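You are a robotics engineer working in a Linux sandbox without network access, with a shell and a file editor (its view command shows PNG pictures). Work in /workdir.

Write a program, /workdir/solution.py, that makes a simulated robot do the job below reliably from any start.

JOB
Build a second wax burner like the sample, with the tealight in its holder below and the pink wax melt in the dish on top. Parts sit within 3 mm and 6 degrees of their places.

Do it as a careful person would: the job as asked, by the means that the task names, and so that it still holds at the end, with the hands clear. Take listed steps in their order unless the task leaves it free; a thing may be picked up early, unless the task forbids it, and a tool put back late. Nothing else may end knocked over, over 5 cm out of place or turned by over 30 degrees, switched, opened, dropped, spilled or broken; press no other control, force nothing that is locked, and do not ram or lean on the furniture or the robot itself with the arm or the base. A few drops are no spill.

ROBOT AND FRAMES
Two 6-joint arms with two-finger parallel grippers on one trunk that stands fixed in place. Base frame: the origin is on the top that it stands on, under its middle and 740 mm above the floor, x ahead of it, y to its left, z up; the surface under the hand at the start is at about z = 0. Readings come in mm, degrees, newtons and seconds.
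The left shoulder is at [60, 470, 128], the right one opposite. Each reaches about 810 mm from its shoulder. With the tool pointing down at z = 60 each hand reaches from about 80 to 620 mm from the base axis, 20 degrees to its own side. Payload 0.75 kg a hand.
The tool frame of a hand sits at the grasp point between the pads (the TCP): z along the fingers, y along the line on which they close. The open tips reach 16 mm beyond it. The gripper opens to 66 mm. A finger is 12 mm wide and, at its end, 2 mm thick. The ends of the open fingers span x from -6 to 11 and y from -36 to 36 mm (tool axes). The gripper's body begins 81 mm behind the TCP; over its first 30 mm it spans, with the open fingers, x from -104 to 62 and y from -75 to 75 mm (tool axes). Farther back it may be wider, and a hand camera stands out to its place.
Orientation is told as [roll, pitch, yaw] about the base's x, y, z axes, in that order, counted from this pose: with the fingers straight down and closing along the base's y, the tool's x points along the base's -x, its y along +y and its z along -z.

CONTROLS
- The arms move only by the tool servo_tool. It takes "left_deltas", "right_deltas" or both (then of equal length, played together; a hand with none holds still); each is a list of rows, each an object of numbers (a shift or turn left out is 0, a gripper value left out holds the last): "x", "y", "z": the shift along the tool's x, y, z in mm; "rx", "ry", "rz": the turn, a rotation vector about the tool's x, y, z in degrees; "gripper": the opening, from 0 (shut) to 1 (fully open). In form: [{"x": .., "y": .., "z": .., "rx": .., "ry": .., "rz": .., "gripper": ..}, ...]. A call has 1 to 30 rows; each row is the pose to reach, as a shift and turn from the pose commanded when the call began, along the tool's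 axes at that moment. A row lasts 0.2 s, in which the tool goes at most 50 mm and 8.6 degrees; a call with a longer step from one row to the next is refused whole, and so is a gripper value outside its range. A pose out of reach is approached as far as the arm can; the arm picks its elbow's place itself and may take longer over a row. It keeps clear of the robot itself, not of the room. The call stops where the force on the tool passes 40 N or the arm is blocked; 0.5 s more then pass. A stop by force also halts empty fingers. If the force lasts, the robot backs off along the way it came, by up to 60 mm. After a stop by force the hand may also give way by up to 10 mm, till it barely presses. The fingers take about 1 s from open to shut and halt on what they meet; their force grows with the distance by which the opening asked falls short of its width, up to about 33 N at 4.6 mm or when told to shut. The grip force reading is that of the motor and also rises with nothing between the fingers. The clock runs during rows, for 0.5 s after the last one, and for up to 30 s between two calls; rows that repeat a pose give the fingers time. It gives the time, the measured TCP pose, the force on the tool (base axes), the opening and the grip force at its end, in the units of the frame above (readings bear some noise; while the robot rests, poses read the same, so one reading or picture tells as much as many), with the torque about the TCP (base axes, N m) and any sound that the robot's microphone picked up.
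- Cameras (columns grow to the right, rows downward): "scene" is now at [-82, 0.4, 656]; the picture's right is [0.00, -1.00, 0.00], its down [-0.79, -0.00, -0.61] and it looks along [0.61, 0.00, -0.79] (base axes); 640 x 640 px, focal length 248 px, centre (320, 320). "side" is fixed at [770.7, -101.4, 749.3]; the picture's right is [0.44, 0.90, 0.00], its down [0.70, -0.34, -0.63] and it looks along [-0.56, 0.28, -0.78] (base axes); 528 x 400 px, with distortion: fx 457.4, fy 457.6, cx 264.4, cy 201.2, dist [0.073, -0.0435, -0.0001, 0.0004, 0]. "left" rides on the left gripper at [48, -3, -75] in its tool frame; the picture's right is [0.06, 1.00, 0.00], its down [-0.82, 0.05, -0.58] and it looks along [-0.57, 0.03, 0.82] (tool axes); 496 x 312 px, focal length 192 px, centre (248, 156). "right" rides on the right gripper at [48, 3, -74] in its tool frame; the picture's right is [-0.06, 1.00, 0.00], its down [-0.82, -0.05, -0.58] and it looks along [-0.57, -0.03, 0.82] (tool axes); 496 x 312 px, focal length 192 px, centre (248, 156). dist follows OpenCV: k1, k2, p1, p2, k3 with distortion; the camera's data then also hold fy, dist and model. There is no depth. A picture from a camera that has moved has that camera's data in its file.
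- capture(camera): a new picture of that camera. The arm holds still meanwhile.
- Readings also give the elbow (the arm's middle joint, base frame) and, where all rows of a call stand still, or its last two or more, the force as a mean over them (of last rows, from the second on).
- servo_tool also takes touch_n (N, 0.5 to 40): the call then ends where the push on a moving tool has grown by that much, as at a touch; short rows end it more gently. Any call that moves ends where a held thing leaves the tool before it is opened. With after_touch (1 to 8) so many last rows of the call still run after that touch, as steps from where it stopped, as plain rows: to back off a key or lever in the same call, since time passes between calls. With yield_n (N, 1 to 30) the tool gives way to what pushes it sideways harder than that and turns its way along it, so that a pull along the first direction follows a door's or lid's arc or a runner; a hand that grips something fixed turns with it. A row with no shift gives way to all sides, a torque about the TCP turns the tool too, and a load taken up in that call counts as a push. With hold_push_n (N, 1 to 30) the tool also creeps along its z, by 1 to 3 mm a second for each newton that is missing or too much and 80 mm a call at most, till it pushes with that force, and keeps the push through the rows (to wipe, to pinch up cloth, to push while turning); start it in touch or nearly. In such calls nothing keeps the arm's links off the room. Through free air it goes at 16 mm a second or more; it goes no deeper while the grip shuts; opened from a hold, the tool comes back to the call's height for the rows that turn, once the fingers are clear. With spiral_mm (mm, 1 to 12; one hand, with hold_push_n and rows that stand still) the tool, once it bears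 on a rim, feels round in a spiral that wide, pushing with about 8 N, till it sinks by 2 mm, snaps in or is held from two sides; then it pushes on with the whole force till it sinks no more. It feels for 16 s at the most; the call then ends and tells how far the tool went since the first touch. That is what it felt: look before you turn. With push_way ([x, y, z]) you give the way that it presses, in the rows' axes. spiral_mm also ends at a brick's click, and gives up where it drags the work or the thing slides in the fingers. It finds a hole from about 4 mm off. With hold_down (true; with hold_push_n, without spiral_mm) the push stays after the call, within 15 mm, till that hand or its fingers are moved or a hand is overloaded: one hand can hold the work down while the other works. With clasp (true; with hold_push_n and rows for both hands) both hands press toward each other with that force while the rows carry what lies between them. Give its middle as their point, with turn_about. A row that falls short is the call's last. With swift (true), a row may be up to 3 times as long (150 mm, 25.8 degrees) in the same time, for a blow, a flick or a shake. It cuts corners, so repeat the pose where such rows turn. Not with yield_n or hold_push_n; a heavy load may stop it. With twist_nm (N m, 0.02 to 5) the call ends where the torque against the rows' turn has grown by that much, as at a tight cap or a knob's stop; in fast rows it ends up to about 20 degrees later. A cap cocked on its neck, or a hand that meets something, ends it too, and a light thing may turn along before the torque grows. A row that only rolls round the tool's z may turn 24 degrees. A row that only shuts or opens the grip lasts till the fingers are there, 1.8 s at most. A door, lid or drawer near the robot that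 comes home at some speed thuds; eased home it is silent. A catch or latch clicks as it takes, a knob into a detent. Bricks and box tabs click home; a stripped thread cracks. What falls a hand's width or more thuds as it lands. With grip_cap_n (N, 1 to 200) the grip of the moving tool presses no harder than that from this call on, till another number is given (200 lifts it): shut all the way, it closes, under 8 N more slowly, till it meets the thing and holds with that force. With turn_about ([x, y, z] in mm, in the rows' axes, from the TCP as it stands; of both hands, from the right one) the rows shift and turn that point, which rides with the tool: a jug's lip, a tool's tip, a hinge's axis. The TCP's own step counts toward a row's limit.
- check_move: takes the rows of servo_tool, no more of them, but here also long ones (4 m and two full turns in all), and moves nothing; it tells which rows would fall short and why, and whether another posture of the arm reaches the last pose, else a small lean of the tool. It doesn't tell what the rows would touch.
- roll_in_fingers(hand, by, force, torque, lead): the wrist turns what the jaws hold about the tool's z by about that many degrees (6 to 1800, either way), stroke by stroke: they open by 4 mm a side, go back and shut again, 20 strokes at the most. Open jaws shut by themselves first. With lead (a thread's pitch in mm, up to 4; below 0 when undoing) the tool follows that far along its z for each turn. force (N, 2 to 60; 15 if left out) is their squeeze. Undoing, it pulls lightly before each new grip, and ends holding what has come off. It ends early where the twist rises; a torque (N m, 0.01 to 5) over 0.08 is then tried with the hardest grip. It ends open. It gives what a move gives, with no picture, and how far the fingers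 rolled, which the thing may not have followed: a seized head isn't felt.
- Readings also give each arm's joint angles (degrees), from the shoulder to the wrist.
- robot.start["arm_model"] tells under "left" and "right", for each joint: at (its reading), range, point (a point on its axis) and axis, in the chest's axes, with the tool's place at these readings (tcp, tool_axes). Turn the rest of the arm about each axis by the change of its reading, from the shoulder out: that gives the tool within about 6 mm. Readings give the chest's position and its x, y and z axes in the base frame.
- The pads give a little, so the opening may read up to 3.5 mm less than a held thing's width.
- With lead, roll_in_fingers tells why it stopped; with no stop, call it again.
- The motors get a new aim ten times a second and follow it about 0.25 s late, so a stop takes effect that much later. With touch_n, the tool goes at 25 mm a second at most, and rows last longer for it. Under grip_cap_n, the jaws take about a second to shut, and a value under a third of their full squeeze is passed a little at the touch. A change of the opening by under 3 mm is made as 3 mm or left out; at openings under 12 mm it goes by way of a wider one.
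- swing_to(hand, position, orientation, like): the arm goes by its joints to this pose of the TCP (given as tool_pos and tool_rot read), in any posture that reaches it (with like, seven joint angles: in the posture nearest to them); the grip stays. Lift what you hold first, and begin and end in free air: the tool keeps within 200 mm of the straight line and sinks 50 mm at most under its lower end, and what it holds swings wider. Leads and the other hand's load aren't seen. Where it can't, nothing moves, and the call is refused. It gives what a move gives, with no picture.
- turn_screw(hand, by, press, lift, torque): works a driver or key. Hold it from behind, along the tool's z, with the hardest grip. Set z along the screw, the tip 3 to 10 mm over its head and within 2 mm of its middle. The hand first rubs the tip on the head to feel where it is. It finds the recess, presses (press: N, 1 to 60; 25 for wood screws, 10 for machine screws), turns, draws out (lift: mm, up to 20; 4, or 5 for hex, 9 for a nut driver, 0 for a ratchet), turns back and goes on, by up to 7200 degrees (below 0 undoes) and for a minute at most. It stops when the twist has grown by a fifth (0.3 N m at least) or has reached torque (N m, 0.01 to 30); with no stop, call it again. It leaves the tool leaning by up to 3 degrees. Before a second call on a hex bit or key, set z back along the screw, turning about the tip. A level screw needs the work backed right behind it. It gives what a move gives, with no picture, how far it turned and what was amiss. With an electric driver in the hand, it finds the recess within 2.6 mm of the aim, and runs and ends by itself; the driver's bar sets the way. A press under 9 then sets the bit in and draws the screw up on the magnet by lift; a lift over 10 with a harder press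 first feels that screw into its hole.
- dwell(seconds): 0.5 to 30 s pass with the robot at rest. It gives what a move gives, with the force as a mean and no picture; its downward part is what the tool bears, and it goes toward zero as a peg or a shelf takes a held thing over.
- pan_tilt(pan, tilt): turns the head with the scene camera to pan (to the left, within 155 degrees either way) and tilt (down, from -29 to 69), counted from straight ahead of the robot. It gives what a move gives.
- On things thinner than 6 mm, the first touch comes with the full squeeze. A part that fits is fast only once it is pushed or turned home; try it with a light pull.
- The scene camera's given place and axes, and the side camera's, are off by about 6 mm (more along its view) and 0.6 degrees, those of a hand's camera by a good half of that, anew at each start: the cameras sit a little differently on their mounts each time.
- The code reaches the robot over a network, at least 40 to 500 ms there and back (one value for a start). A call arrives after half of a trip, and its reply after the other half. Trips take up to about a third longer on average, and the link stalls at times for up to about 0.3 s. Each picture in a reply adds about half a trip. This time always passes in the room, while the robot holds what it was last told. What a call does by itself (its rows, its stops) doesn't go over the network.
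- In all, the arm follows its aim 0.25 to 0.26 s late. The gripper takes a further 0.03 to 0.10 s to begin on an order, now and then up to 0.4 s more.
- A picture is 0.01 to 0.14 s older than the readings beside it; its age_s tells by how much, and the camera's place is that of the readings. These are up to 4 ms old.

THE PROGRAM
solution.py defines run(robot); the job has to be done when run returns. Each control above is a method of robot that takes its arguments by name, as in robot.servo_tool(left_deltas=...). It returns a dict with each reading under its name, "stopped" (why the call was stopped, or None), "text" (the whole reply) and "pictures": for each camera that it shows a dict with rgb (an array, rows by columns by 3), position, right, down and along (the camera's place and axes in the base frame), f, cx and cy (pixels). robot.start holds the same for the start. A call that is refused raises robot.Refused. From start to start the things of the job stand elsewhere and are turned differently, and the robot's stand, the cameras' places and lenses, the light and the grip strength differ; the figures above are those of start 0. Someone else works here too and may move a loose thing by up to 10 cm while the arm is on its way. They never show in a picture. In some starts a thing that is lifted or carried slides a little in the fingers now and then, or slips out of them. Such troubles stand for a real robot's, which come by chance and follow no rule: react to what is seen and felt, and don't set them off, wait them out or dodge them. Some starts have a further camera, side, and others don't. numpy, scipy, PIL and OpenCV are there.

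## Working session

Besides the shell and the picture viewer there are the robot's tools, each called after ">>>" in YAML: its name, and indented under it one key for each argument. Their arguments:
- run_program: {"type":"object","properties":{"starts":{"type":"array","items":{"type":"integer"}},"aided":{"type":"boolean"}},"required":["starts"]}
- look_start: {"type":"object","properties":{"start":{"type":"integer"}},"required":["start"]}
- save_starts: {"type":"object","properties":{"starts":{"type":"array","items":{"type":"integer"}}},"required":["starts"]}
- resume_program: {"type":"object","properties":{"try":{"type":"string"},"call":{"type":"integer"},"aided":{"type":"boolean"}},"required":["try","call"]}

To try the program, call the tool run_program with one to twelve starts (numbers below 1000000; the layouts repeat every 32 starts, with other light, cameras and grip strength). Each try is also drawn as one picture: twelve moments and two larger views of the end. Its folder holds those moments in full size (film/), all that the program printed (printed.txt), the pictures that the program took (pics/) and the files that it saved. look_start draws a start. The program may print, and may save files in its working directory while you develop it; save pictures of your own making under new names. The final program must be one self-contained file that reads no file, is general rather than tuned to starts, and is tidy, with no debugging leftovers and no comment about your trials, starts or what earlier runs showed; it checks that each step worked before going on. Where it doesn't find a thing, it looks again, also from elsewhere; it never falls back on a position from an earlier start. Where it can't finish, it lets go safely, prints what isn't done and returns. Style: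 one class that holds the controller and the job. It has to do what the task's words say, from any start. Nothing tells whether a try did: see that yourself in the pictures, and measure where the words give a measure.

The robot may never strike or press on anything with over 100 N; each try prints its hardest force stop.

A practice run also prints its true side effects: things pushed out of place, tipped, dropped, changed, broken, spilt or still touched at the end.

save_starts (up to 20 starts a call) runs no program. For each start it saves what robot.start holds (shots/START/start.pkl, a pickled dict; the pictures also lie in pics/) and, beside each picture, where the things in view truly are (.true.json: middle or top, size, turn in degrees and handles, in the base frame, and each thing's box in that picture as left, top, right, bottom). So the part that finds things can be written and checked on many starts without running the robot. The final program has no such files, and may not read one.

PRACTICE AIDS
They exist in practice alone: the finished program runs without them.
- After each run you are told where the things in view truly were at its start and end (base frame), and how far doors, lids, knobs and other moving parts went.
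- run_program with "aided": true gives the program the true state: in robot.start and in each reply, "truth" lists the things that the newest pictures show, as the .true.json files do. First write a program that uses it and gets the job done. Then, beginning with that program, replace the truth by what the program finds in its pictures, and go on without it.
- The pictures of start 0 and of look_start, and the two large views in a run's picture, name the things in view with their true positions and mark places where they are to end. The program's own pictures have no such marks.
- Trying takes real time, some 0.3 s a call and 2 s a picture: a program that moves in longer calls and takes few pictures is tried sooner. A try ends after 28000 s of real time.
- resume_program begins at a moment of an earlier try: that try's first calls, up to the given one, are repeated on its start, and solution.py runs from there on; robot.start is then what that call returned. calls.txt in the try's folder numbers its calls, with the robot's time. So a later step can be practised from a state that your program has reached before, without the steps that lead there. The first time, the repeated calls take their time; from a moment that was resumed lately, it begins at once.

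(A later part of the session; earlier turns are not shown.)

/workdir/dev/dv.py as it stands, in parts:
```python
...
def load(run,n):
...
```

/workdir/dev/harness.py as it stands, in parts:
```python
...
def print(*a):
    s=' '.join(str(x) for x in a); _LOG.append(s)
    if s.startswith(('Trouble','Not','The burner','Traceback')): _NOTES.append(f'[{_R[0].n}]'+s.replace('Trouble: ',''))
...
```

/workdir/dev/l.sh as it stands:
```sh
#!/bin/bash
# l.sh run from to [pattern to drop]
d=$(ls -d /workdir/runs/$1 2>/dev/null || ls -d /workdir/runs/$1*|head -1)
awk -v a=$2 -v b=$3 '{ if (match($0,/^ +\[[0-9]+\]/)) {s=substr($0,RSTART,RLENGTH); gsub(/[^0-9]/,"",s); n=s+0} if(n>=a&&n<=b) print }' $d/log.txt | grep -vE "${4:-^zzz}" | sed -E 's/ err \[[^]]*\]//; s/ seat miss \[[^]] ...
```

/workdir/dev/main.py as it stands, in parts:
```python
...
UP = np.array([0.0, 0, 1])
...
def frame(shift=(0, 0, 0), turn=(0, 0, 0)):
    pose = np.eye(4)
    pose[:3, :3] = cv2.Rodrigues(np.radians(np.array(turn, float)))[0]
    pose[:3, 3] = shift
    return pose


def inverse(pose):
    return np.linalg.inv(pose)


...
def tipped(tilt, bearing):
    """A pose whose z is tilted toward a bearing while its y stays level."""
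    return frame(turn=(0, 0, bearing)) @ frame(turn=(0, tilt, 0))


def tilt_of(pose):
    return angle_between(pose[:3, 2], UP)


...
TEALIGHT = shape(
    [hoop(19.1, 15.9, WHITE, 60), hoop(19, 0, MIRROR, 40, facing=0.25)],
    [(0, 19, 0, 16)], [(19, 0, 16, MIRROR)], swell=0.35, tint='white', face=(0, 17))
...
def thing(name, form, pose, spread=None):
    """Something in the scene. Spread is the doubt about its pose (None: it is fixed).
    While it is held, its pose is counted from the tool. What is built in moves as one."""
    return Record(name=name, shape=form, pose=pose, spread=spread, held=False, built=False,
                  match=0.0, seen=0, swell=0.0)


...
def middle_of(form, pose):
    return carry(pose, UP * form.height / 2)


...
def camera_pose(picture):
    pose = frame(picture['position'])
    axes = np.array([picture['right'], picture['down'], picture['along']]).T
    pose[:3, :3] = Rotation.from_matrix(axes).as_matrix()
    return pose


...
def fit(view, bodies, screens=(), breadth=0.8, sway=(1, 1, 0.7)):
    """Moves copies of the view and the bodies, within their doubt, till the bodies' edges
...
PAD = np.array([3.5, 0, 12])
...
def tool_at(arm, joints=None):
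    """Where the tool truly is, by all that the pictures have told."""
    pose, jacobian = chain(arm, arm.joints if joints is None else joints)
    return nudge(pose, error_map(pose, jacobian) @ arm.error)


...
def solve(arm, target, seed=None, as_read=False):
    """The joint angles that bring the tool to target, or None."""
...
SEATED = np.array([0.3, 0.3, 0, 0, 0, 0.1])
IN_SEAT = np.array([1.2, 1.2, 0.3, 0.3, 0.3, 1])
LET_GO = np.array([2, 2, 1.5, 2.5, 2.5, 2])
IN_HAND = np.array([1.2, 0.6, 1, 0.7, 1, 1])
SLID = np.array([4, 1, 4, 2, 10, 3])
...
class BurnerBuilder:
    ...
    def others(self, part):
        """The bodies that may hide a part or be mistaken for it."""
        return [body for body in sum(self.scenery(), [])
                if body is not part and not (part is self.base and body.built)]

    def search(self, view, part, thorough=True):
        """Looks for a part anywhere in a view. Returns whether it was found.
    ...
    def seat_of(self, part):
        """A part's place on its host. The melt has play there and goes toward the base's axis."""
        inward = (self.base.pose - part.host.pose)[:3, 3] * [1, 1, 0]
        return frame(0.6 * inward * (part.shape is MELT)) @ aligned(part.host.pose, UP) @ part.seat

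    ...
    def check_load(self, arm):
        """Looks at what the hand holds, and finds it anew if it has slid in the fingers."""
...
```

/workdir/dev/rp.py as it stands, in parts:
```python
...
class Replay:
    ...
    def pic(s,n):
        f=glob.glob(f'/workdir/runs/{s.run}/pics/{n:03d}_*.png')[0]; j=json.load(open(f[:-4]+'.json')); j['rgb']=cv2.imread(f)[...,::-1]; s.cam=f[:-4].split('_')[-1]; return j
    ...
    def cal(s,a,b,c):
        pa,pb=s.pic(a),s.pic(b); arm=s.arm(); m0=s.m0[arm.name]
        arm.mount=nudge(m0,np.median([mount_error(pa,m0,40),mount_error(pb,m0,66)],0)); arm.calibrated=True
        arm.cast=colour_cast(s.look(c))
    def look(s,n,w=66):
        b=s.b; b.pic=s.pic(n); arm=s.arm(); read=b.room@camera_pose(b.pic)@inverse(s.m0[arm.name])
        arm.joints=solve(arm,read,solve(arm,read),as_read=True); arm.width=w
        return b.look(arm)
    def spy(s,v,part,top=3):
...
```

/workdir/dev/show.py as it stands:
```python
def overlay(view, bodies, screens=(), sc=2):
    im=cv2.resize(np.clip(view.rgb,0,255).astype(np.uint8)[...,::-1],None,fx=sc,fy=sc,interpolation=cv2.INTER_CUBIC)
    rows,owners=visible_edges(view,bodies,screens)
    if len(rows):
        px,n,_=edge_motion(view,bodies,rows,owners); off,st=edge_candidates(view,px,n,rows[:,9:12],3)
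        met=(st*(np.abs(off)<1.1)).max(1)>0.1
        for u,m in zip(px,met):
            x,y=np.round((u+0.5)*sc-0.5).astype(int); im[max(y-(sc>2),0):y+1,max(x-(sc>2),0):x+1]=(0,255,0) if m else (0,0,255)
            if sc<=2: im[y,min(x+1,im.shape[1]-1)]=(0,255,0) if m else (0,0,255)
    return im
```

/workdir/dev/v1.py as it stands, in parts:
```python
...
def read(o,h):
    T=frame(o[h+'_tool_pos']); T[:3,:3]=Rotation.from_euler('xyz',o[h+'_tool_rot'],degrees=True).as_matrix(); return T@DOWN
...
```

```bash
cd /workdir && W=230 dev/l.sh 050_start233 10 118 'miss \[' | head -90
```

```text
 [11] look left calibrate tool [0.7 42.6 201.] w 66.0 corr [2.6 4.6 -1.1 0.1 -0.5 1.2] hits 716/734 base:1.00/182 leg 2:0.92/97 leg 3:0.91/97 ring:1.00/105
 mount left [55.7 -4.1 -79.4]
 [13] look left inspect tool [-185. -94. 138.8] w 66.0 corr [0.9 -3.2 -0.7 0 0 0.] hits 98/99 
 search melt False 0.95/100 TRUE [-308.2 -58.3 15.] tilt 25
 search tealight False 1.00/85 TRUE [-139.4 -66.2 21.] tilt 0
 search holder True [-209.2 -115.1 7.6] ax(-2.3,-18.4) 0.80/134 TRUE [-209.3 -118.8 14.] tilt 15
 plan holder left cost 42 q [40.6 51. 48.4 13.5 63.6 -5.8] lean 32 spot None 0.6s
== holder pick 13 29.4
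 [15] look left pick tool [-193.9 -120.2 75.9] w 66.0 corr [0.8 -1. 0.9 -0.1 0 0.1] hits 214/229 holder:0.90/134
 [18] look left pick tool [-198.9 -120. 49.6] w 66.0 corr [0.3 -0.1 -0.5 0 0.1 0.1] hits 194/210 holder:0.89/134
 [21] look left pick tool [-206.8 -122.4 32.1] w 66.0 corr [-0.1 -0.3 0 0 0.1 -0.] hits 180/198 holder:0.87/134
 [22] grip 0 -> 45.8 force 32.1
 [24] look left check_load tool [-206.4 -121.9 52.4] w 45.8 corr [-0.5 0.2 -0.6 0.1 0.2 -0.2] hits 219/230 holder:0.92/125
== holder put 24 49.2
 !! 25 stopped in row 11 (left hand): the held thing left the tool; the commanded pose is now the measured one []
 [27] grip 66 -> 65.5 force 0.0
Trouble: the holder slipped out of the fingers
== holder find 27 57.9
 [29] look left inspect tool [-73.7 -25.2 201.1] w 65.5 corr [0. 1.3 1. -0.4 -0.5 -0.1] hits 419/428 base:1.00/64 leg 3:1.00/25 ring:0.95/175
 search holder True [-72.1 -60.9 20.3] ax(11.9,30.5) 0.97/126 TRUE [-70.1 -58.6 18.] tilt 180
 plan holder left cost 11 q [40.7 19.8 102.5 -8.5 36.9 34.8] lean -12 spot None 0.1s
== holder pick 29 61.0
 [31] look left pick tool [-59.8 -38.6 86.2] w 65.5 corr [2.2 0.6 0.4 0.1 0.1 -0.] hits 310/367 base:1.00/25 holder:0.58/130 ring:0.97/78
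 search holder True [-68.7 -54.8 13.8] ax(-0.2,1.2) 0.98/133 TRUE [-70.1 -58.6 18.] tilt 180
Trouble: the holder lies otherwise than was thought
 plan holder left cost 1 q [39.2 31.5 81. -0.9 66.6 -1.9] lean 0 spot None 0.0s
== holder pick 32 69.2
 [34] look left pick tool [-71.6 -57.9 80.3] w 65.5 corr [-0.6 -1.4 -1. 0.2 -0.1 -0.] hits 333/344 holder:0.97/125 ring:0.95/123
 [36] look left pick tool [-71. -59.3 61.] w 65.5 corr [-0.1 -0.1 0.5 -0.1 0 0.] hits 289/294 holder:0.97/126 ring:1.00/84
 [39] look left pick tool [-69.5 -57.2 39.1] w 65.5 corr [0.6 1.2 0.8 -0.1 -0.2 0.1] hits 243/256 holder:0.91/127 ring:1.00/53
 [42] grip 0 -> 46.3 force 32.4
 [44] look left check_load tool [-70.5 -58.6 60.8] w 46.3 corr [-0.1 0 0 0 0 0.] hits 248/262 holder:0.89/127 ring:1.00/92
== holder put 44 88.6
 [46] look left check_load tool [-1. 39.3 73.3] w 46.3 corr [0.8 0.5 -0.2 0.1 -0.1 0.1] hits 468/479 base:0.97/106 holder:0.94/128 leg 2:1.00/19 leg 3:1.00/25 ring:1.00/21
 [48] look left check_load tool [-1. 36.5 54.4] w 46.3 corr [0.5 0.2 -0.1 0 0 -0.] hits 438/445 base:0.96/124 holder:0.98/127 ring:1.00/18
 [50] look left check_load tool [-0.7 36.7 51.7] w 46.3 corr [0 -0.3 -0.1 -0.1 -0.2 0.1] hits 416/434 base:0.88/116 holder:0.97/123 ring:1.00/18
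 [53] look left check_load tool [-1.4 35.1 52.8] w 46.3 corr [-0.1 0.4 -0.1 0.1 0.1 0.] hits 393/405 base:0.92/113 holder:0.98/123 ring:1.00/18
 [55] look left check_load tool [-2. 34.9 49.1] w 46.3 corr [0.3 -0.2 0.4 0 0. -0.1] hits 375/394 base:0.88/116 holder:0.96/123 ring:1.00/18
 [60] look left check_load tool [-3.7 33. 52.6] w 46.3 corr [-0.5 -0.1 -0.3 0 0.1 -0.] hits 391/413 base:0.89/122 holder:0.93/121 ring:1.00/18
 [62] look left check_load tool [-3.2 33. 50.5] w 46.3 corr [0.5 0.1 0.2 0 -0.1 -0.] hits 335/381 base:0.88/116 holder:0.74/123 ring:1.00/18
 [66] look left check_load tool [-5.9 30.4 51.9] w 46.3 corr [-0.1 0.2 -0.5 -0.1 0.1 -0.] hits 353/368 base:0.87/116 holder:1.00/110 leg 2:1.00/20 leg 3:1.00/19 ring:1.00/16
 [68] look left check_load tool [-6.3 29.2 52.4] w 46.3 corr [0.2 -0.1 0.1 -0.1 0 -0.1] hits 358/370 base:0.90/117 holder:1.00/110 leg 2:1.00/20 leg 3:1.00/20
 [70] look left check_load tool [-6.9 28.4 52.5] w 46.3 corr [-0.1 0.2 0.2 0 0 -0.] hits 356/369 base:0.89/119 holder:1.00/110 leg 2:1.00/19 leg 3:1.00/20
 [72] look left check_load tool [-6.7 28.5 49.] w 46.3 corr [0.1 0 -0.1 0 0 0.1] hits 343/359 base:0.90/115 holder:0.95/110 leg 2:1.00/18 leg 3:1.00/18
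 [77] look left check_load tool [-5.9 28.6 49.] w 46.3 corr [0.2 0.1 -0.1 0 -0.1 -0.] hits 344/361 base:0.88/113 holder:0.97/110 leg 2:1.00/21 leg 3:1.00/20
 [79] look left check_load tool [-6.9 27.6 48.1] w 46.3 corr [-0.1 0.1 0 0 0.1 -0.] hits 337/356 base:0.88/115 holder:0.96/110 leg 2:1.00/18 leg 3:1.00/18
 [82] look left check_load tool [-7.7 26.4 50.6] w 46.3 corr [-0.2 0 -0.3 0 0 0.] hits 347/362 base:0.91/116 holder:0.96/110 leg 2:1.00/19 leg 3:1.00/20
 [84] look left check_load tool [-7.3 26.9 48.8] w 46.1 corr [0.2 -0.2 0.2 0 0 -0.] hits 335/358 base:0.88/115 holder:0.92/110 leg 2:1.00/19 leg 3:1.00/18
 [87] look left check_load tool [-9.6 24. 50.9] w 46.1 corr [-0.4 0.1 0 0 0.1 0.] hits 346/364 base:0.90/125 holder:0.96/110 leg 2:0.94/16 leg 3:1.00/19
 [89] look left check_load tool [-9.5 24.4 50.2] w 46.1 corr [0.4 0 0.1 0 -0.1 -0.] hits 345/367 base:0.90/127 holder:0.93/110 leg 3:1.00/19
Trouble: the holder does not go in
== holder put 90 158.0
 [92] look left check_load tool [-18.6 131. 41.8] w 46.1 corr [0.5 -1.6 -0.4 0.3 0.3 0.1] hits 217/235 base:0.90/120 holder:0.95/110
 [96] look left check_load tool [-20. 132.9 27.2] w 46.1 corr [0 0.2 0.3 0.1 0 0.] hits 171/188 base:0.83/65 holder:0.95/110
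 [99] look left check_load tool [-20.2 133.1 26.] w 46.1 corr [-0.1 -0.1 -0.1 0 0 0.1] hits 169/172 base:0.94/51 holder:1.00/108
 [101] look left check_load tool [-20.3 133.3 24.7] w 46.3 corr [-0.1 -0.1 0 0.1 0 0.1] hits 166/170 base:0.92/48 holder:1.00/109
 [102] grip 56 -> 56.2 force 0.1
 [105] grip 66 -> 66.0 force 0.0
 [106] look left judge tool [-22.1 121.6 58.6] w 66.0 corr [-0.4 0.2 -0.5 -0.2 0.1 0.1] hits 271/276 base:0.97/146 holder:1.00/110
 search holder True [-20.2 139.8 5.2] ax(-1.6,-0.5) 1.00/110 
 judged holder loose
 plan holder left cost 11 q [50.7 12.8 114.8 7.3 63.5 31.7] lean -12 spot None 0.1s
== holder pick 106 185.5
 [108] look left pick tool [-25.2 126. 70.5] w 66.0 corr [0.1 0.5 0.2 -0.1 -0.3 -0.1] hits 408/428 base:0.87/138 holder:1.00/110 ring:1.00/83
 [110] look left pick tool [-22.7 131.8 51.1] w 66.0 corr [0.2 -0.3 0.2 0.1 0 0.] hits 365/384 base:0.91/138 holder:1.00/110 ring:1.00/83
 [113] look left pick tool [-21.7 136.1 30.2] w 66.0 corr [0. -0.1 -0.2 0.1 0 0.1] hits 285/296 base:0.93/114 holder:0.97/110 ring:1.00/40
 [116] grip 0 -> 46.6 force 31.9
 [118] look left check_load tool [-18.7 138.9 52.9] w 46.6 corr [-0.2 0.3 0.1 -0.2 0 0.] hits 316/333 base:0.94/116 holder:0.95/119 ring:0.98/52
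Traceback (most recent call last):
 File "solution.py", line 1941, in run
 try: d.run()
 ~~~~~^^
 File "solution.py", line 1838, in run
 if self.overview is None or self.attempt(self.advance) is False:
 ~~~~~~~~~~~~^^^^^^^^^^^^^^
 File "solution.py", line 1830, in attempt
 return step(*arguments)
 File "solution.py", line 1936, in advance
 if s.robot.n>MAXCALLS: raise KeyboardInterrupt('too long')
 ^^^^^^^^^^^^^^^^^^^^^^^^^^^^^^^^^^^
KeyboardInterrupt: too long

calls 118 time 205.2 cpu 13
```

>>> save_starts:
  starts: [233]

```text
shots/233: start.pkl, pics/000_scene.true.json, pics/000_right.true.json, pics/000_left.true.json, pics/000_side.true.json
```

```bash
cd /workdir && cat src/c_arm.py; cat runs/049_start233/pics/074_left.json | head -c 700
```

```text
# ---------------------------------------------------------------- arms

JOINTS = [0, 1, 3, 4, 5, 6]
OPEN = 66.0
PAD = np.array([3.5, 0, 12])
EASY_POSTURE = (20, 90, 0, 70, 0)
JOINT_SLACK = np.array([0.33, 0.55, 0.4, 0.15, 0.15, 0.33])
SCATTER = np.array([0.07, 0.12, 0.22, 0.1, 0.2, 0.1])
# An arm's readings are off by a turn of each joint, a shift and turn of the room, a shift
# that rides with the tool, and a little play, which changes as the arm moves.
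PLAY = np.array([0.7, 0.7, 0.7, 0.17, 0.17, 0.17])
ERROR_SPREAD = np.r_[0.8, 0.2, 0.35, 3.2, 1.9, 2.2, 10, 10, 2.5, 0.2, 0.2, 0.7, 2, 2, 3.5, PLAY]


def make_arm(name, start):
    model = start['arm_model'][name]
    root, home = frame(start['chest position']), frame(model['tcp'])
    root[:3, :3] = Rotation.from_matrix(np.transpose(start['chest axes'])).as_matrix()
    home[:3, :3] = Rotation.from_matrix(np.transpose(model['tool_axes'])).as_matrix()
    zero, axes, pivots, limits = (np.array(model[key], float)[JOINTS]
                                  for key in ('at', 'axis', 'point', 'range'))
    limits += [2, -2]
    limits[2, 0] = 16
    return Record(name=name, root=root, home=home, zero=zero, axes=unit(axes), pivots=pivots,
                  limits=limits, joints=zero, order=zero, width=OPEN,
                  slack=np.c_[np.zeros(6), JOINT_SLACK],
                  slack_doubt=np.array([np.diag([0.5, 0.3 * s]) ** 2 for s in JOINT_SLACK]),
                  error=0 * ERROR_SPREAD, error_doubt=np.diag(ERROR_SPREAD ** 2), seen_at=zero,
                  mount=None, cast=None, calibrated=False, load=None, parked=False)


def chain(arm, joints):
    """The tool's pose as the motors would read it, and its Jacobian."""
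    pose, axes, pivots = arm.root, np.zeros((6, 3)), np.zeros((6, 3))
    for index, (axis, pivot) in enumerate(zip(arm.axes, arm.pivots)):
        axes[index], pivots[index] = pose[:3, :3] @ axis, carry(pose, pivot)
        link = frame(turn=axis * (joints[index] - arm.zero[index]))
        link[:3, 3] = pivot - link[:3, :3] @ pivot
        pose = pose @ link
    pose = pose @ arm.home
    return pose, np.c_[np.radians(np.cross(axes, pose[:3, 3] - pivots)), axes].T


def error_map(pose, jacobian):
    room = np.eye(6)
    room[:3, 3:] = np.radians(np.cross(pose[:3, 3], np.eye(3)))
    return np.hstack([jacobian, room, np.vstack([pose[:3, :3], np.zeros((3, 3))]), np.eye(6)])


def tool_at(arm, joints=None):
    """Where the tool truly is, by all that the pictures have told."""
    pose, jacobian = chain(arm, arm.joints if joints is None else joints)
    return nudge(pose, error_map(pose, jacobian) @ arm.error)


def shoulder_of(arm):
    return carry(arm.root, arm.pivots[1])


def shoulder_to_wrist(arm, tool):
    return carry(tool @ inverse(arm.home), arm.pivots[4]) - shoulder_of(arm)


def within_reach(arm, tool):
    longest = length(arm.pivots[[2, 4]] - arm.pivots[[1, 2]]).sum()
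    return length(shoulder_to_wrist(arm, tool)) < longest + 25


def solve(arm, target, seed=None, as_read=False):
    """The joint angles that bring the tool to target, or None."""
    if not within_reach(arm, target):
        return None
    if seed is None:
        out = shoulder_to_wrist(arm, target) @ arm.root[:3, :3]
        seed = np.r_[np.degrees(np.arctan2(out[1], out[0])) * arm.axes[0, 2], EASY_POSTURE]
        pose = chain(arm, seed)[0]
        roll = gap(pose, aligned(target, pose[:3, 2]))[3:] @ pose[:3, 2]
        seed[5] = roll * np.sign(arm.axes[5] @ arm.home[:3, 2])
    joints = np.array(seed)
    for _ in range(16):
        pose, jacobian = chain(arm, joints)
        miss = gap(pose if as_read else nudge(pose, error_map(pose, jacobian) @ arm.error), target)
        if np.abs(miss).max() < 0.01:
            return joints
        step = np.linalg.lstsq(jacobian, miss, rcond=1e-4)[0]
        joints = joints + step * min(1, 25 / np.abs(step).max())
        if not as_read:
            joints = np.clip(joints, *arm.limits.T)
    return None


def strain(arm, joints):
    """A cost that grows toward a stretched elbow and a wrist that is straight, or bent or
    rolled far. The arm cannot be led through a straight wrist."""
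    if (joints is None or joints[2] < 30 or not 8 < joints[4] < arm.limits[4, 1] - 4
            or abs(joints[5]) > 160):
        return np.inf
    return (0.7 * max(55 - joints[2], 0) + max(joints[4] - 112, 0) + 0.5 * max(30 - joints[4], 0)
            + 0.08 * abs(joints[5]) + 0.1 * abs(joints[3]))


def backed(tool, distance):
    return tool @ frame((0, 0, -distance))


def hand_clearance(tool, width, cloud):
    """Least distance from the hand to a cloud of points."""
    x, y, z = carry(inverse(tool), cloud[length(cloud - carry(tool, (0, 0, -90))) < 190]).T
    y, up = np.abs(y), 16 - z
    out = y - width / 2
    solids = [(-up, -out, 0.89 * (out - 2.5 - 0.5 * up), x - 10 - 0.2 * up,
               0.93 * (-4 - 0.38 * up - x), out - 42),
              (45 - up, -out, out - 42, x - 22, -30 - x),
              (97 - up, up - 140, np.abs(x) - 33, y - 76),
              (97 - up, up - 165, x, -105 - x, y - 26),
              (79 - up, up - 135, 30 - x, x - 64, y - 17),
              (97 - up, np.hypot(x, y) - 52)]
    return min(np.max(sides, 0).min(initial=99) for sides in solids)


def hand_corners(tool, width):
    half = width / 2 + 2
    corners = [(-2, half, 16), (9, half, 17), (22, half + 40, -29), (-30, half + 40, -29),
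               (70, 20, -58), (38, 82, -76), (-38, 82, -76), (-111, 30, -76)]
    return carry(tool, np.vstack([corners, np.multiply(corners, [1, -1, 1])]))


def skin(tubes, spacing=6):
    """Points on the walls and tops of tubes."""
    points = [np.zeros((0, 3))]
    for inner, outer, bottom, top in tubes:
        hoops = [(outer, z) for z in np.arange(top, bottom, -spacing)]
        hoops += [(radius, top) for radius in np.arange(inner, outer, 1.5 * spacing)]
        points += [spokes(int(6.3 * r / spacing) + 1) * r + UP * z for r, z in hoops]
    return np.vstack(points)


def slab(centre, half):
    low, high = np.subtract(centre[:2], half), np.add(centre[:2], half)
    return np.array([(*spot, centre[2]) for spot in product(
        *(np.linspace(a, b, int((b - a) / 6) + 2) for a, b in zip(low, high)))])


SIGN = ((228, -42, 29), (45, 10))
FURNITURE = np.vstack([RIM[:, :3], *(slab(*block) for block in (*FITTINGS[:4], SIGN))])
HEAD_POST = skin([(0, 50, 0, 45), (0, 24, 45, 420)], 10)
ARM_FOOT = skin([(0, 115, 0, 25), (0, 65, 25, 170)], 10)


{"position": [307.3, 261.0, 134.9], "right": [0.6426, 0.7662, -0.0041], "down": [0.6143, -0.5121, 0.6004], "along": [0.4579, -0.3883, -0.7997], "f": 191.5, "cx": 248.0, "cy": 156.0, "age_s": 0.027}
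```

```bash
cd /workdir/dev && cat > r_wedge.py <<'E'
from rp import *
exec(open('show.py').read())
R=Replay('049_start233'); b=R.b
R.cal(11,13,14)
P={p.name:p for p in b.parts}
b.base.sighted=True
for n in (47,49): v=R.look(n)
h=P['holder']; h.pose=b.seat_of(h); h.sighted=True; h.built=True; h.spread=SEATED
t=P['tealight']; t.pose=None; t.sighted=False
v=R.look(47)
for n in (81,81):
    v=R.look(n)
print('base',b.base.pose[:3,3],'holder',h.pose[:3,3],h.match)
t.pose=b.seat_of(t); t.sighted=True; t.spread=LET_GO; t.grasp=np.eye(4)
v=R.look(81)
print('after look',t.pose[:3,3]-b.seat_of(t)[:3,3],tilt_of(t.pose),t.match,t.seen)
t.pose=b.seat_of(t)
R.spy(v,t,8)
steady=copy(v); steady.doubt=np.zeros((6,6)); others=b.others(t)
seat=b.seat_of(t); out=[]
ims=[]
f=fit(steady,[thing('t',TEALIGHT,seat,IN_SEAT)],others)[1][0]; print('seat',f.match,f.seen,f.swell,(f.pose-seat)[:3,3]); ims.append(overlay(v,[f],others,5))
for tilt in (10,20,30):
  for bearing in range(0,360,45):
    pose=frame(seat[:3,3]+UP*(8+tilt/4))@tipped(tilt,bearing)@frame(-UP*8)
    f=fit(steady,[thing('t',TEALIGHT,pose,LET_GO)],others)[1][0]
    out.append((f.match,f.seen,tilt,bearing,tilt_of(f.pose),middle_of(TEALIGHT,f.pose)-middle_of(TEALIGHT,seat),f.swell,f))
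out.sort(key=lambda o:-o[0])
for o in out[:6]: print(o[:-1])
ims.append(overlay(v,[out[0][-1]],others,5))
cv2.imwrite('../pics/z.png',np.hstack([im[300:800,1000:1500] for im in ims]))
E
python r_wedge.py
```

```text
base [-0.3 37.3  9. ] holder [-0.9 37.1 22. ] 0.9636363636363636
after look [1.4 1.2 0.5] 1.2760106266892977 0.78125 64
   blobs [array([-4., 32.]), array([-182.,  -86.]), array([-244.,  -86.]), array([-12.,  14.]), array([-218.,  -86.])]
    0.91 like [ 0.5 38.3 26. ] 0 0.8 64 1.0 True
    0.88 fall [ 5.5 44.2 48.1] 6 1.0 60 0.91 True
    0.87 like [-1.4 35.6 29.4] 10 0.83 60 1.0 True
    0.86 fall [-244.4  -82.2    6.6] 46 0.92 86 0.98 False
    0.86 like [-1.4 35.6 29.4] 10 0.83 60 1.0 True
    0.85 fall [ 1.  34.3 44.2] 37 0.9 70 1.0 True
    0.82 fall [ 7.4 45.7 49.1] 10 0.86 79 0.97 True
    0.82 fall [-3.8 38.6 44.8] 38 0.84 70 1.0 True
seat 0.796875 64 0.4923543210231039 [1.4 1.2 0. ]
(np.float64(0.8955223880597015), np.int64(67), 20, 135, np.float64(20.486708439416628), array([ 3.2, -0.3,  7. ]), np.float64(0.8001251638766445))
(np.float64(0.8833333333333333), np.int64(60), 10, 45, np.float64(14.020458511114562), array([ 0.2, -0.1,  4.6]), np.float64(0.7473524684993076))
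(np.float64(0.8676470588235294), np.int64(68), 30, 0, np.float64(27.868986595058434), array([-0.2,  1.6,  8.6]), np.float64(0.39870140847642405))
(np.float64(0.8666666666666667), np.int64(60), 10, 90, np.float64(14.11526104565103), array([ 0.9, -0.4,  4.7]), np.float64(0.8027710418010214))
(np.float64(0.8666666666666667), np.int64(60), 20, 0, np.float64(20.51445374094072), array([-0.3,  1.2,  6.5]), np.float64(0.5808681070645008))
(np.float64(0.8666666666666667), np.int64(60), 20, 45, np.float64(20.662813035111324), array([ 0.2, -0. ,  6.1]), np.float64(0.41529006914742955))
```

View /workdir/pics/z.png

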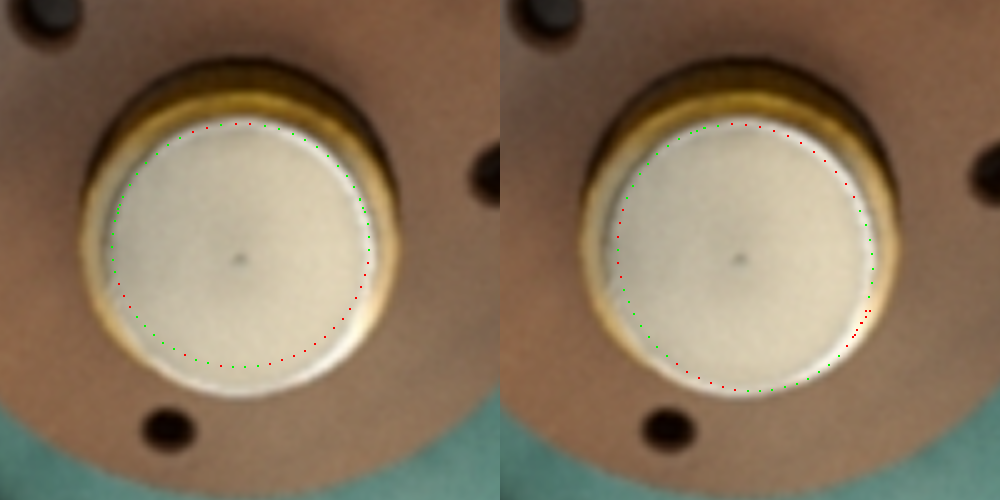

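```bash
cd /workdir/dev && cat > r_wedge2.py <<'E'
from rp import *
exec(open('show.py').read())
R=Replay('049_start233'); b=R.b
R.cal(11,13,14)
P={p.name:p for p in b.parts}
b.base.sighted=True
v=R.look(47)
h=P['holder']; h.pose=b.seat_of(h); h.sighted=True; h.built=True; h.spread=SEATED
t=P['tealight']
v=R.look(47)
v=R.look(49); print(b.search(v,t),t.pose[:3,3])
for n in (54,57): v=R.look(n,58); print(t.match,t.pose[:3,3])
arm=R.arm(); tool=tool_at(arm)
t.pose=t.grasp=inverse(tool)@t.pose; t.pose[1,3]=0; t.held=True; t.spread=IN_HAND; arm.load=t
ims=[]
for n in (61,63,68,72,74):
    b.pic=R.pic(n); read=b.room@camera_pose(b.pic)@inverse(R.m0[arm.name]); arm.joints=solve(arm,read,solve(arm,read),as_read=True); arm.width=37
    look=b.look; keep=[]
    b.look=lambda a: keep.append(look(a)) or keep[-1]
    b.check_load(arm); b.look=look
    W=tool_at(arm)@t.pose
    print(n,round(t.match,2),t.seen,'in hand',t.pose[:3,3],'world',(W-b.seat_of(t))[:3,3],'tilt',round(tilt_of(W),1),'swell',round(t.swell,2))
    ims.append(overlay(keep[0],[t,h],[],3))
v=keep[0]; steady=copy(v); steady.doubt=np.zeros((6,6)); g=copy(t); g.spread=SLID
for turn in (0,10,18,26,-18):
    g.pose=frame(PAD,(0,turn,0))@frame(-PAD)@t.grasp; f=fit(steady,[g])[1][0]; W=tool_at(arm)@f.pose
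    print(turn,round(f.match,2),f.seen,f.pose[:3,3],round(tilt_of(W),1))
cv2.imwrite('../pics/z.png',np.hstack([im[200:600,560:930] for im in ims[-3:]]))
E
python r_wedge2.py
cd ../runs; for p in holder tealight ring dish melt 'leg [123]'; do echo "$p: $(grep -h -B1 "judged $p built" 0[234]*/log.txt | grep "search $p True" | grep -oE ' [01]\.[0-9]{2}/' | tr -d ' /' | sort -n | awk '{a[NR]=$1} END{print NR, a[1],a[2],a[3],a[int(NR*0.1)],a[int(NR*.25)],a[int(NR/2)]}')"; done
```

```text
True [-140.4  -66.9    9. ]
0.972972972972973 [-140.5  -67.2    9. ]
0.8947368421052632 [-140.8  -67.5    9. ]
61 0.86 71 in hand [ 2.6 -0.1 24. ] world [-140.5 -105.4   16.1] tilt 0.8 swell 0.5
63 0.88 57 in hand [ 3.8 -0.2 29.2] world [ 2.4  0.1 36.1] tilt 0.6 swell 0.5
68 0.95 57 in hand [ 3.9 -0.1 29.1] world [ 1.   1.  19.3] tilt 0.3 swell 0.5
72 0.95 57 in hand [ 3.8 -0.2 29.2] world [-0.2  0.4 18.4] tilt 0.2 swell 0.5
74 0.93 66 in hand [-1.1 -0.1 28.9] world [-2.6 -1.8  6.6] tilt 18.2 swell 0.5
0 0.93 44 [-1.8 -0.3 29.3] 20.4
10 0.93 44 [-1.3 -0.3 29.1] 18.9
18 0.95 44 [-1.  -0.3 28.9] 18.0
26 0.95 44 [-0.7 -0.3 28.8] 17.1
-18 0.93 45 [-3.9 -0.  29.6] 27.9
holder: 55 0.93 0.93 0.95 0.95 0.97 0.98
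tealight: 51 0.79 0.86 0.89 0.91 0.94 0.98
ring: 40 0.88 0.89 0.90 0.90 0.92 0.94
dish: 42 0.92 0.96 0.97 0.97 0.99 0.99
melt: 45 0.86 0.97 0.99 0.99 1.00 1.00
leg [123]: 155 0.84 0.85 0.88 0.93 0.96 0.98
```

View /workdir/pics/z.png

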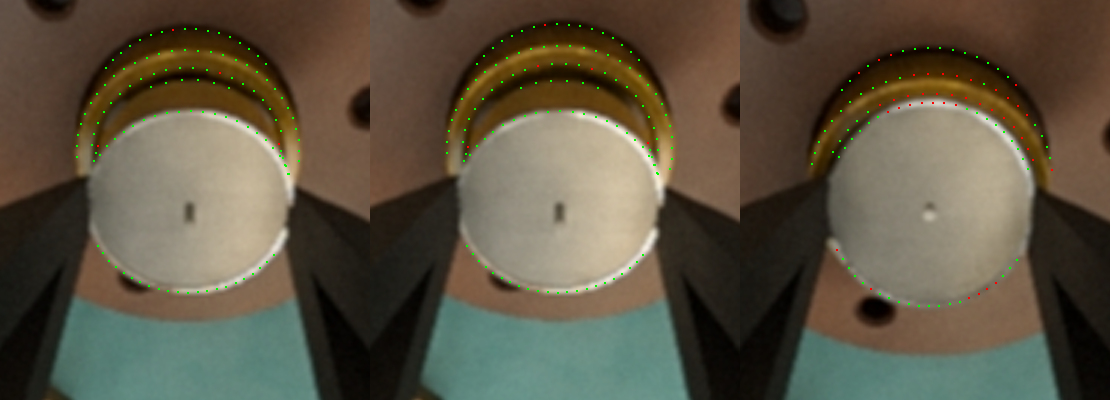

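```bash
cd /workdir/runs && for r in 0[3-5]*/log.txt; do grep -H -E "tilt 1[3-8][0-9]" $r | grep -E "search (holder|tealight|dish|melt|ring)" | head -2 | cut -c1-170; done; ls 050_start233/pics | grep png | tr '\n' ' '
```

```text
046_start19/log.txt:  search melt True [-70.3   7.3   9. ] ax(0.0,0.0) yaw 16.0 1.00/67 TRUE [-71.1   6.8  18. ] tilt 180
046_start19/log.txt:  search melt True [-67.2   8.1   2.7] ax(4.0,1.0) yaw 16.7 0.85/86 TRUE [-71.1   6.8  18. ] tilt 180
047_start4/log.txt:  search tealight True [-81.8 -20.    9. ] ax(0.0,-0.0) yaw -0.2 0.85/80 TRUE [-81.3 -15.3  20. ] tilt 162
047_start4/log.txt:  search tealight True [ 119. -199.    6.] ax(23.7,3.8) yaw -30.9 0.79/81 TRUE [-81.3 -15.3  20. ] tilt 162
048_start20/log.txt:  search melt True [  3.5 221.5   0. ] ax(-0.0,0.0) yaw 6.7 0.77/87 TRUE [ -0.6 219.1   9. ] tilt 180
048_start20/log.txt:  search melt True [  3.3 222.7   0. ] ax(0.0,0.0) yaw 8.0 0.74/81 TRUE [ -0.6 219.1   9. ] tilt 180
048_start4/log.txt:  search melt True [-55.1 111.9   8.1] ax(-6.3,28.3) yaw 14.5 0.80/99 TRUE [-57.2 117.2  14. ] tilt 162
048_start4/log.txt:  search melt True [-53.8 113.2   3.9] ax(-14.8,23.6) yaw 15.8 0.78/89 TRUE [-57.2 117.2  14. ] tilt 162
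050_start233/log.txt:  search holder True [-72.1 -60.9  20.3] ax(11.9,30.5) yaw 61.3 0.97/126 TRUE [-70.1 -58.6  18. ] tilt 180
050_start233/log.txt:  search holder True [-68.7 -54.8  13.8] ax(-0.2,1.2) yaw 62.2 0.98/133 TRUE [-70.1 -58.6  18. ] tilt 180
000_left.png 000_right.png 000_scene.png 000_side.png 007_scene.png 011_left.png 013_left.png 014_left.png 017_left.png 020_left.png 023_left.png 027_left.png 031_left.png 038_left.png 041_left.png 045_left.png 047_left.png 051_left.png 057_left.png 060_left.png 063_left.png 065_left.png 069_left.png 071_left.png 077_left.png 080_left.png 085_left.png 087_left.png 089_left.png 092_left.png 098_left.png 100_left.png 103_left.png 106_left.png 109_left.png 111_left.png 115_left.png 120_left.png 123_left.png 126_left.png 132_left.png 134_left.png 136_left.png 140_left.png 145_left.png 
```

```bash
cd /workdir && python - <<'E'
import cv2,numpy as np,re,glob
t=[]
def crop(f,lab):
    im=cv2.imread(f)[40:240,140:356]
    im=cv2.resize(im,None,fx=1.5,fy=1.5,interpolation=cv2.INTER_CUBIC); cv2.putText(im,lab,(4,18),0,.6,(0,255,255),2); t.append(im)
for n in (20,38,47,57): crop(f'runs/050_start233/pics/{n:03d}_left.png',f'holder {n}')
for run,name in (('047_start4','tealight'),('046_start19','melt')):
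    n=0;ks=[]
    caps=[x for x in sorted(glob.glob(f'runs/{run}/pics/*.png')) if '/000_' not in x]
    import pickle,sys
    L=open(f'runs/{run}/log.txt').read().split('\n')
    for i,l in enumerate(L):
        m=re.match(r' +\[(\d+)\] look',l)
        if m: n=int(m[1])
        if re.search(r'tilt 1[5-8]\d',l) and name in l and n not in ks: ks.append(n)
    C=[int(l.split()[0]) for l in open(f'runs/{run}/calls.txt') if 'capture' in l]
    print(run,ks)
    ks=[ks[i] for i in np.linspace(0,len(ks)-1,4).astype(int)]
    for k in ks: crop(caps[C.index(k)],f'{name} {k}')
cv2.imwrite('pics/z.png',np.vstack([np.hstack(t[i:i+4]) for i in (0,4,8)]))
E
```

```text
047_start4 [61, 63, 67, 70, 73, 76, 80, 82, 86, 89, 91, 95, 97, 102]
046_start19 [260, 262, 265, 268, 270, 273, 275, 278, 280, 283]
```

View /workdir/pics/z.png

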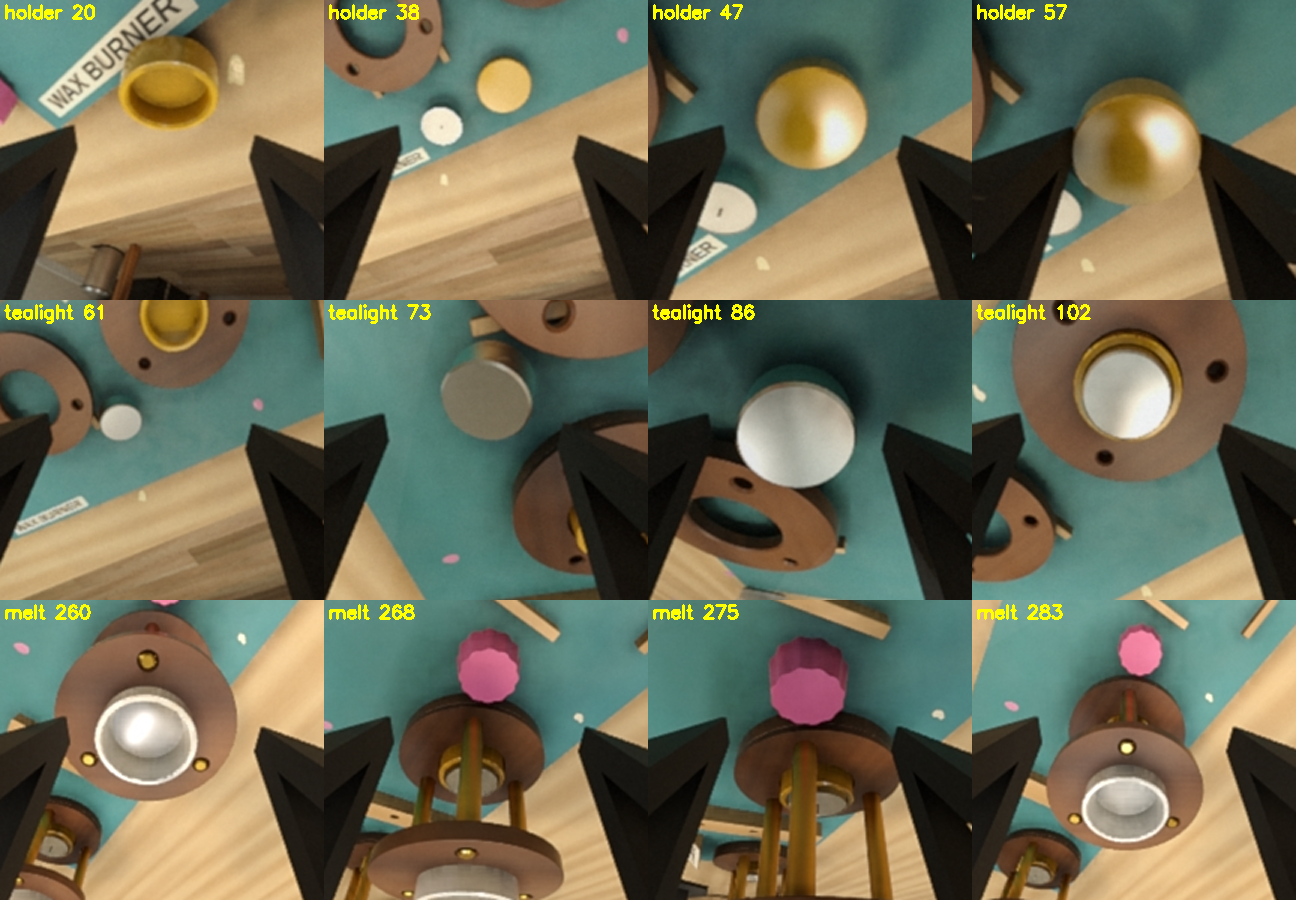

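```bash
cd /workdir && python - <<'E'
import re,glob,numpy as np,collections
R=collections.defaultdict(list)
for f in sorted(glob.glob('runs/0[2345]*/log.txt')):
    last=None; pend=None
    for l in open(f):
        m=re.match(r' +(\w+)(?: \d)? held .* at \[.*?\] ax\((\S+?),(\S+?)\)',l)
        if m: last=(m[1],np.hypot(float(m[2]),float(m[3])))
        if 'judged' in l and 'built' in l and last: R[last[0]].append((round(last[1],1),f[5:-8])); last=None
for k,v in R.items():
    v.sort(); print(k,len(v),'median',v[len(v)//2][0],v[-4:])
E
python - <<'E'
import pickle
s=pickle.load(open('/workdir/shots/233/start.pkl','rb')); print(s['arm_model']['left']['range'])
E
```

```text
holder 55 median 0.4 [(np.float64(1.3), '032_start161'), (np.float64(1.6), '046_start10'), (np.float64(1.6), '046_start27'), (np.float64(2.3), '020_start50')]
tealight 51 median 0.4 [(np.float64(1.3), '020_start39'), (np.float64(2.1), '020_start50'), (np.float64(2.3), '046_start7'), (np.float64(2.9), '047_start2')]
leg 155 median 0.5 [(np.float64(1.7), '048_start20'), (np.float64(1.8), '021_start71'), (np.float64(2.2), '020_start50'), (np.float64(2.2), '046_start7')]
ring 40 median 0.4 [(np.float64(0.6), '020_start49'), (np.float64(0.7), '048_start4'), (np.float64(0.8), '021_start61'), (np.float64(0.8), '046_start22')]
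dish 42 median 0.8 [(np.float64(1.2), '020_start50'), (np.float64(1.2), '047_start25'), (np.float64(1.3), '024_start121'), (np.float64(1.3), '048_start4')]
melt 45 median 0.2 [(np.float64(0.6), '020_start49'), (np.float64(0.6), '048_start20'), (np.float64(0.8), '047_start13'), (np.float64(1.1), '039_start213')]
[[-175.0, 175.0], [-104.0, 70.0], [0.0, 0.0], [2.0, 178.0], [-175.0, 175.0], [-105.0, 126.0], [-175.0, 175.0]]
```

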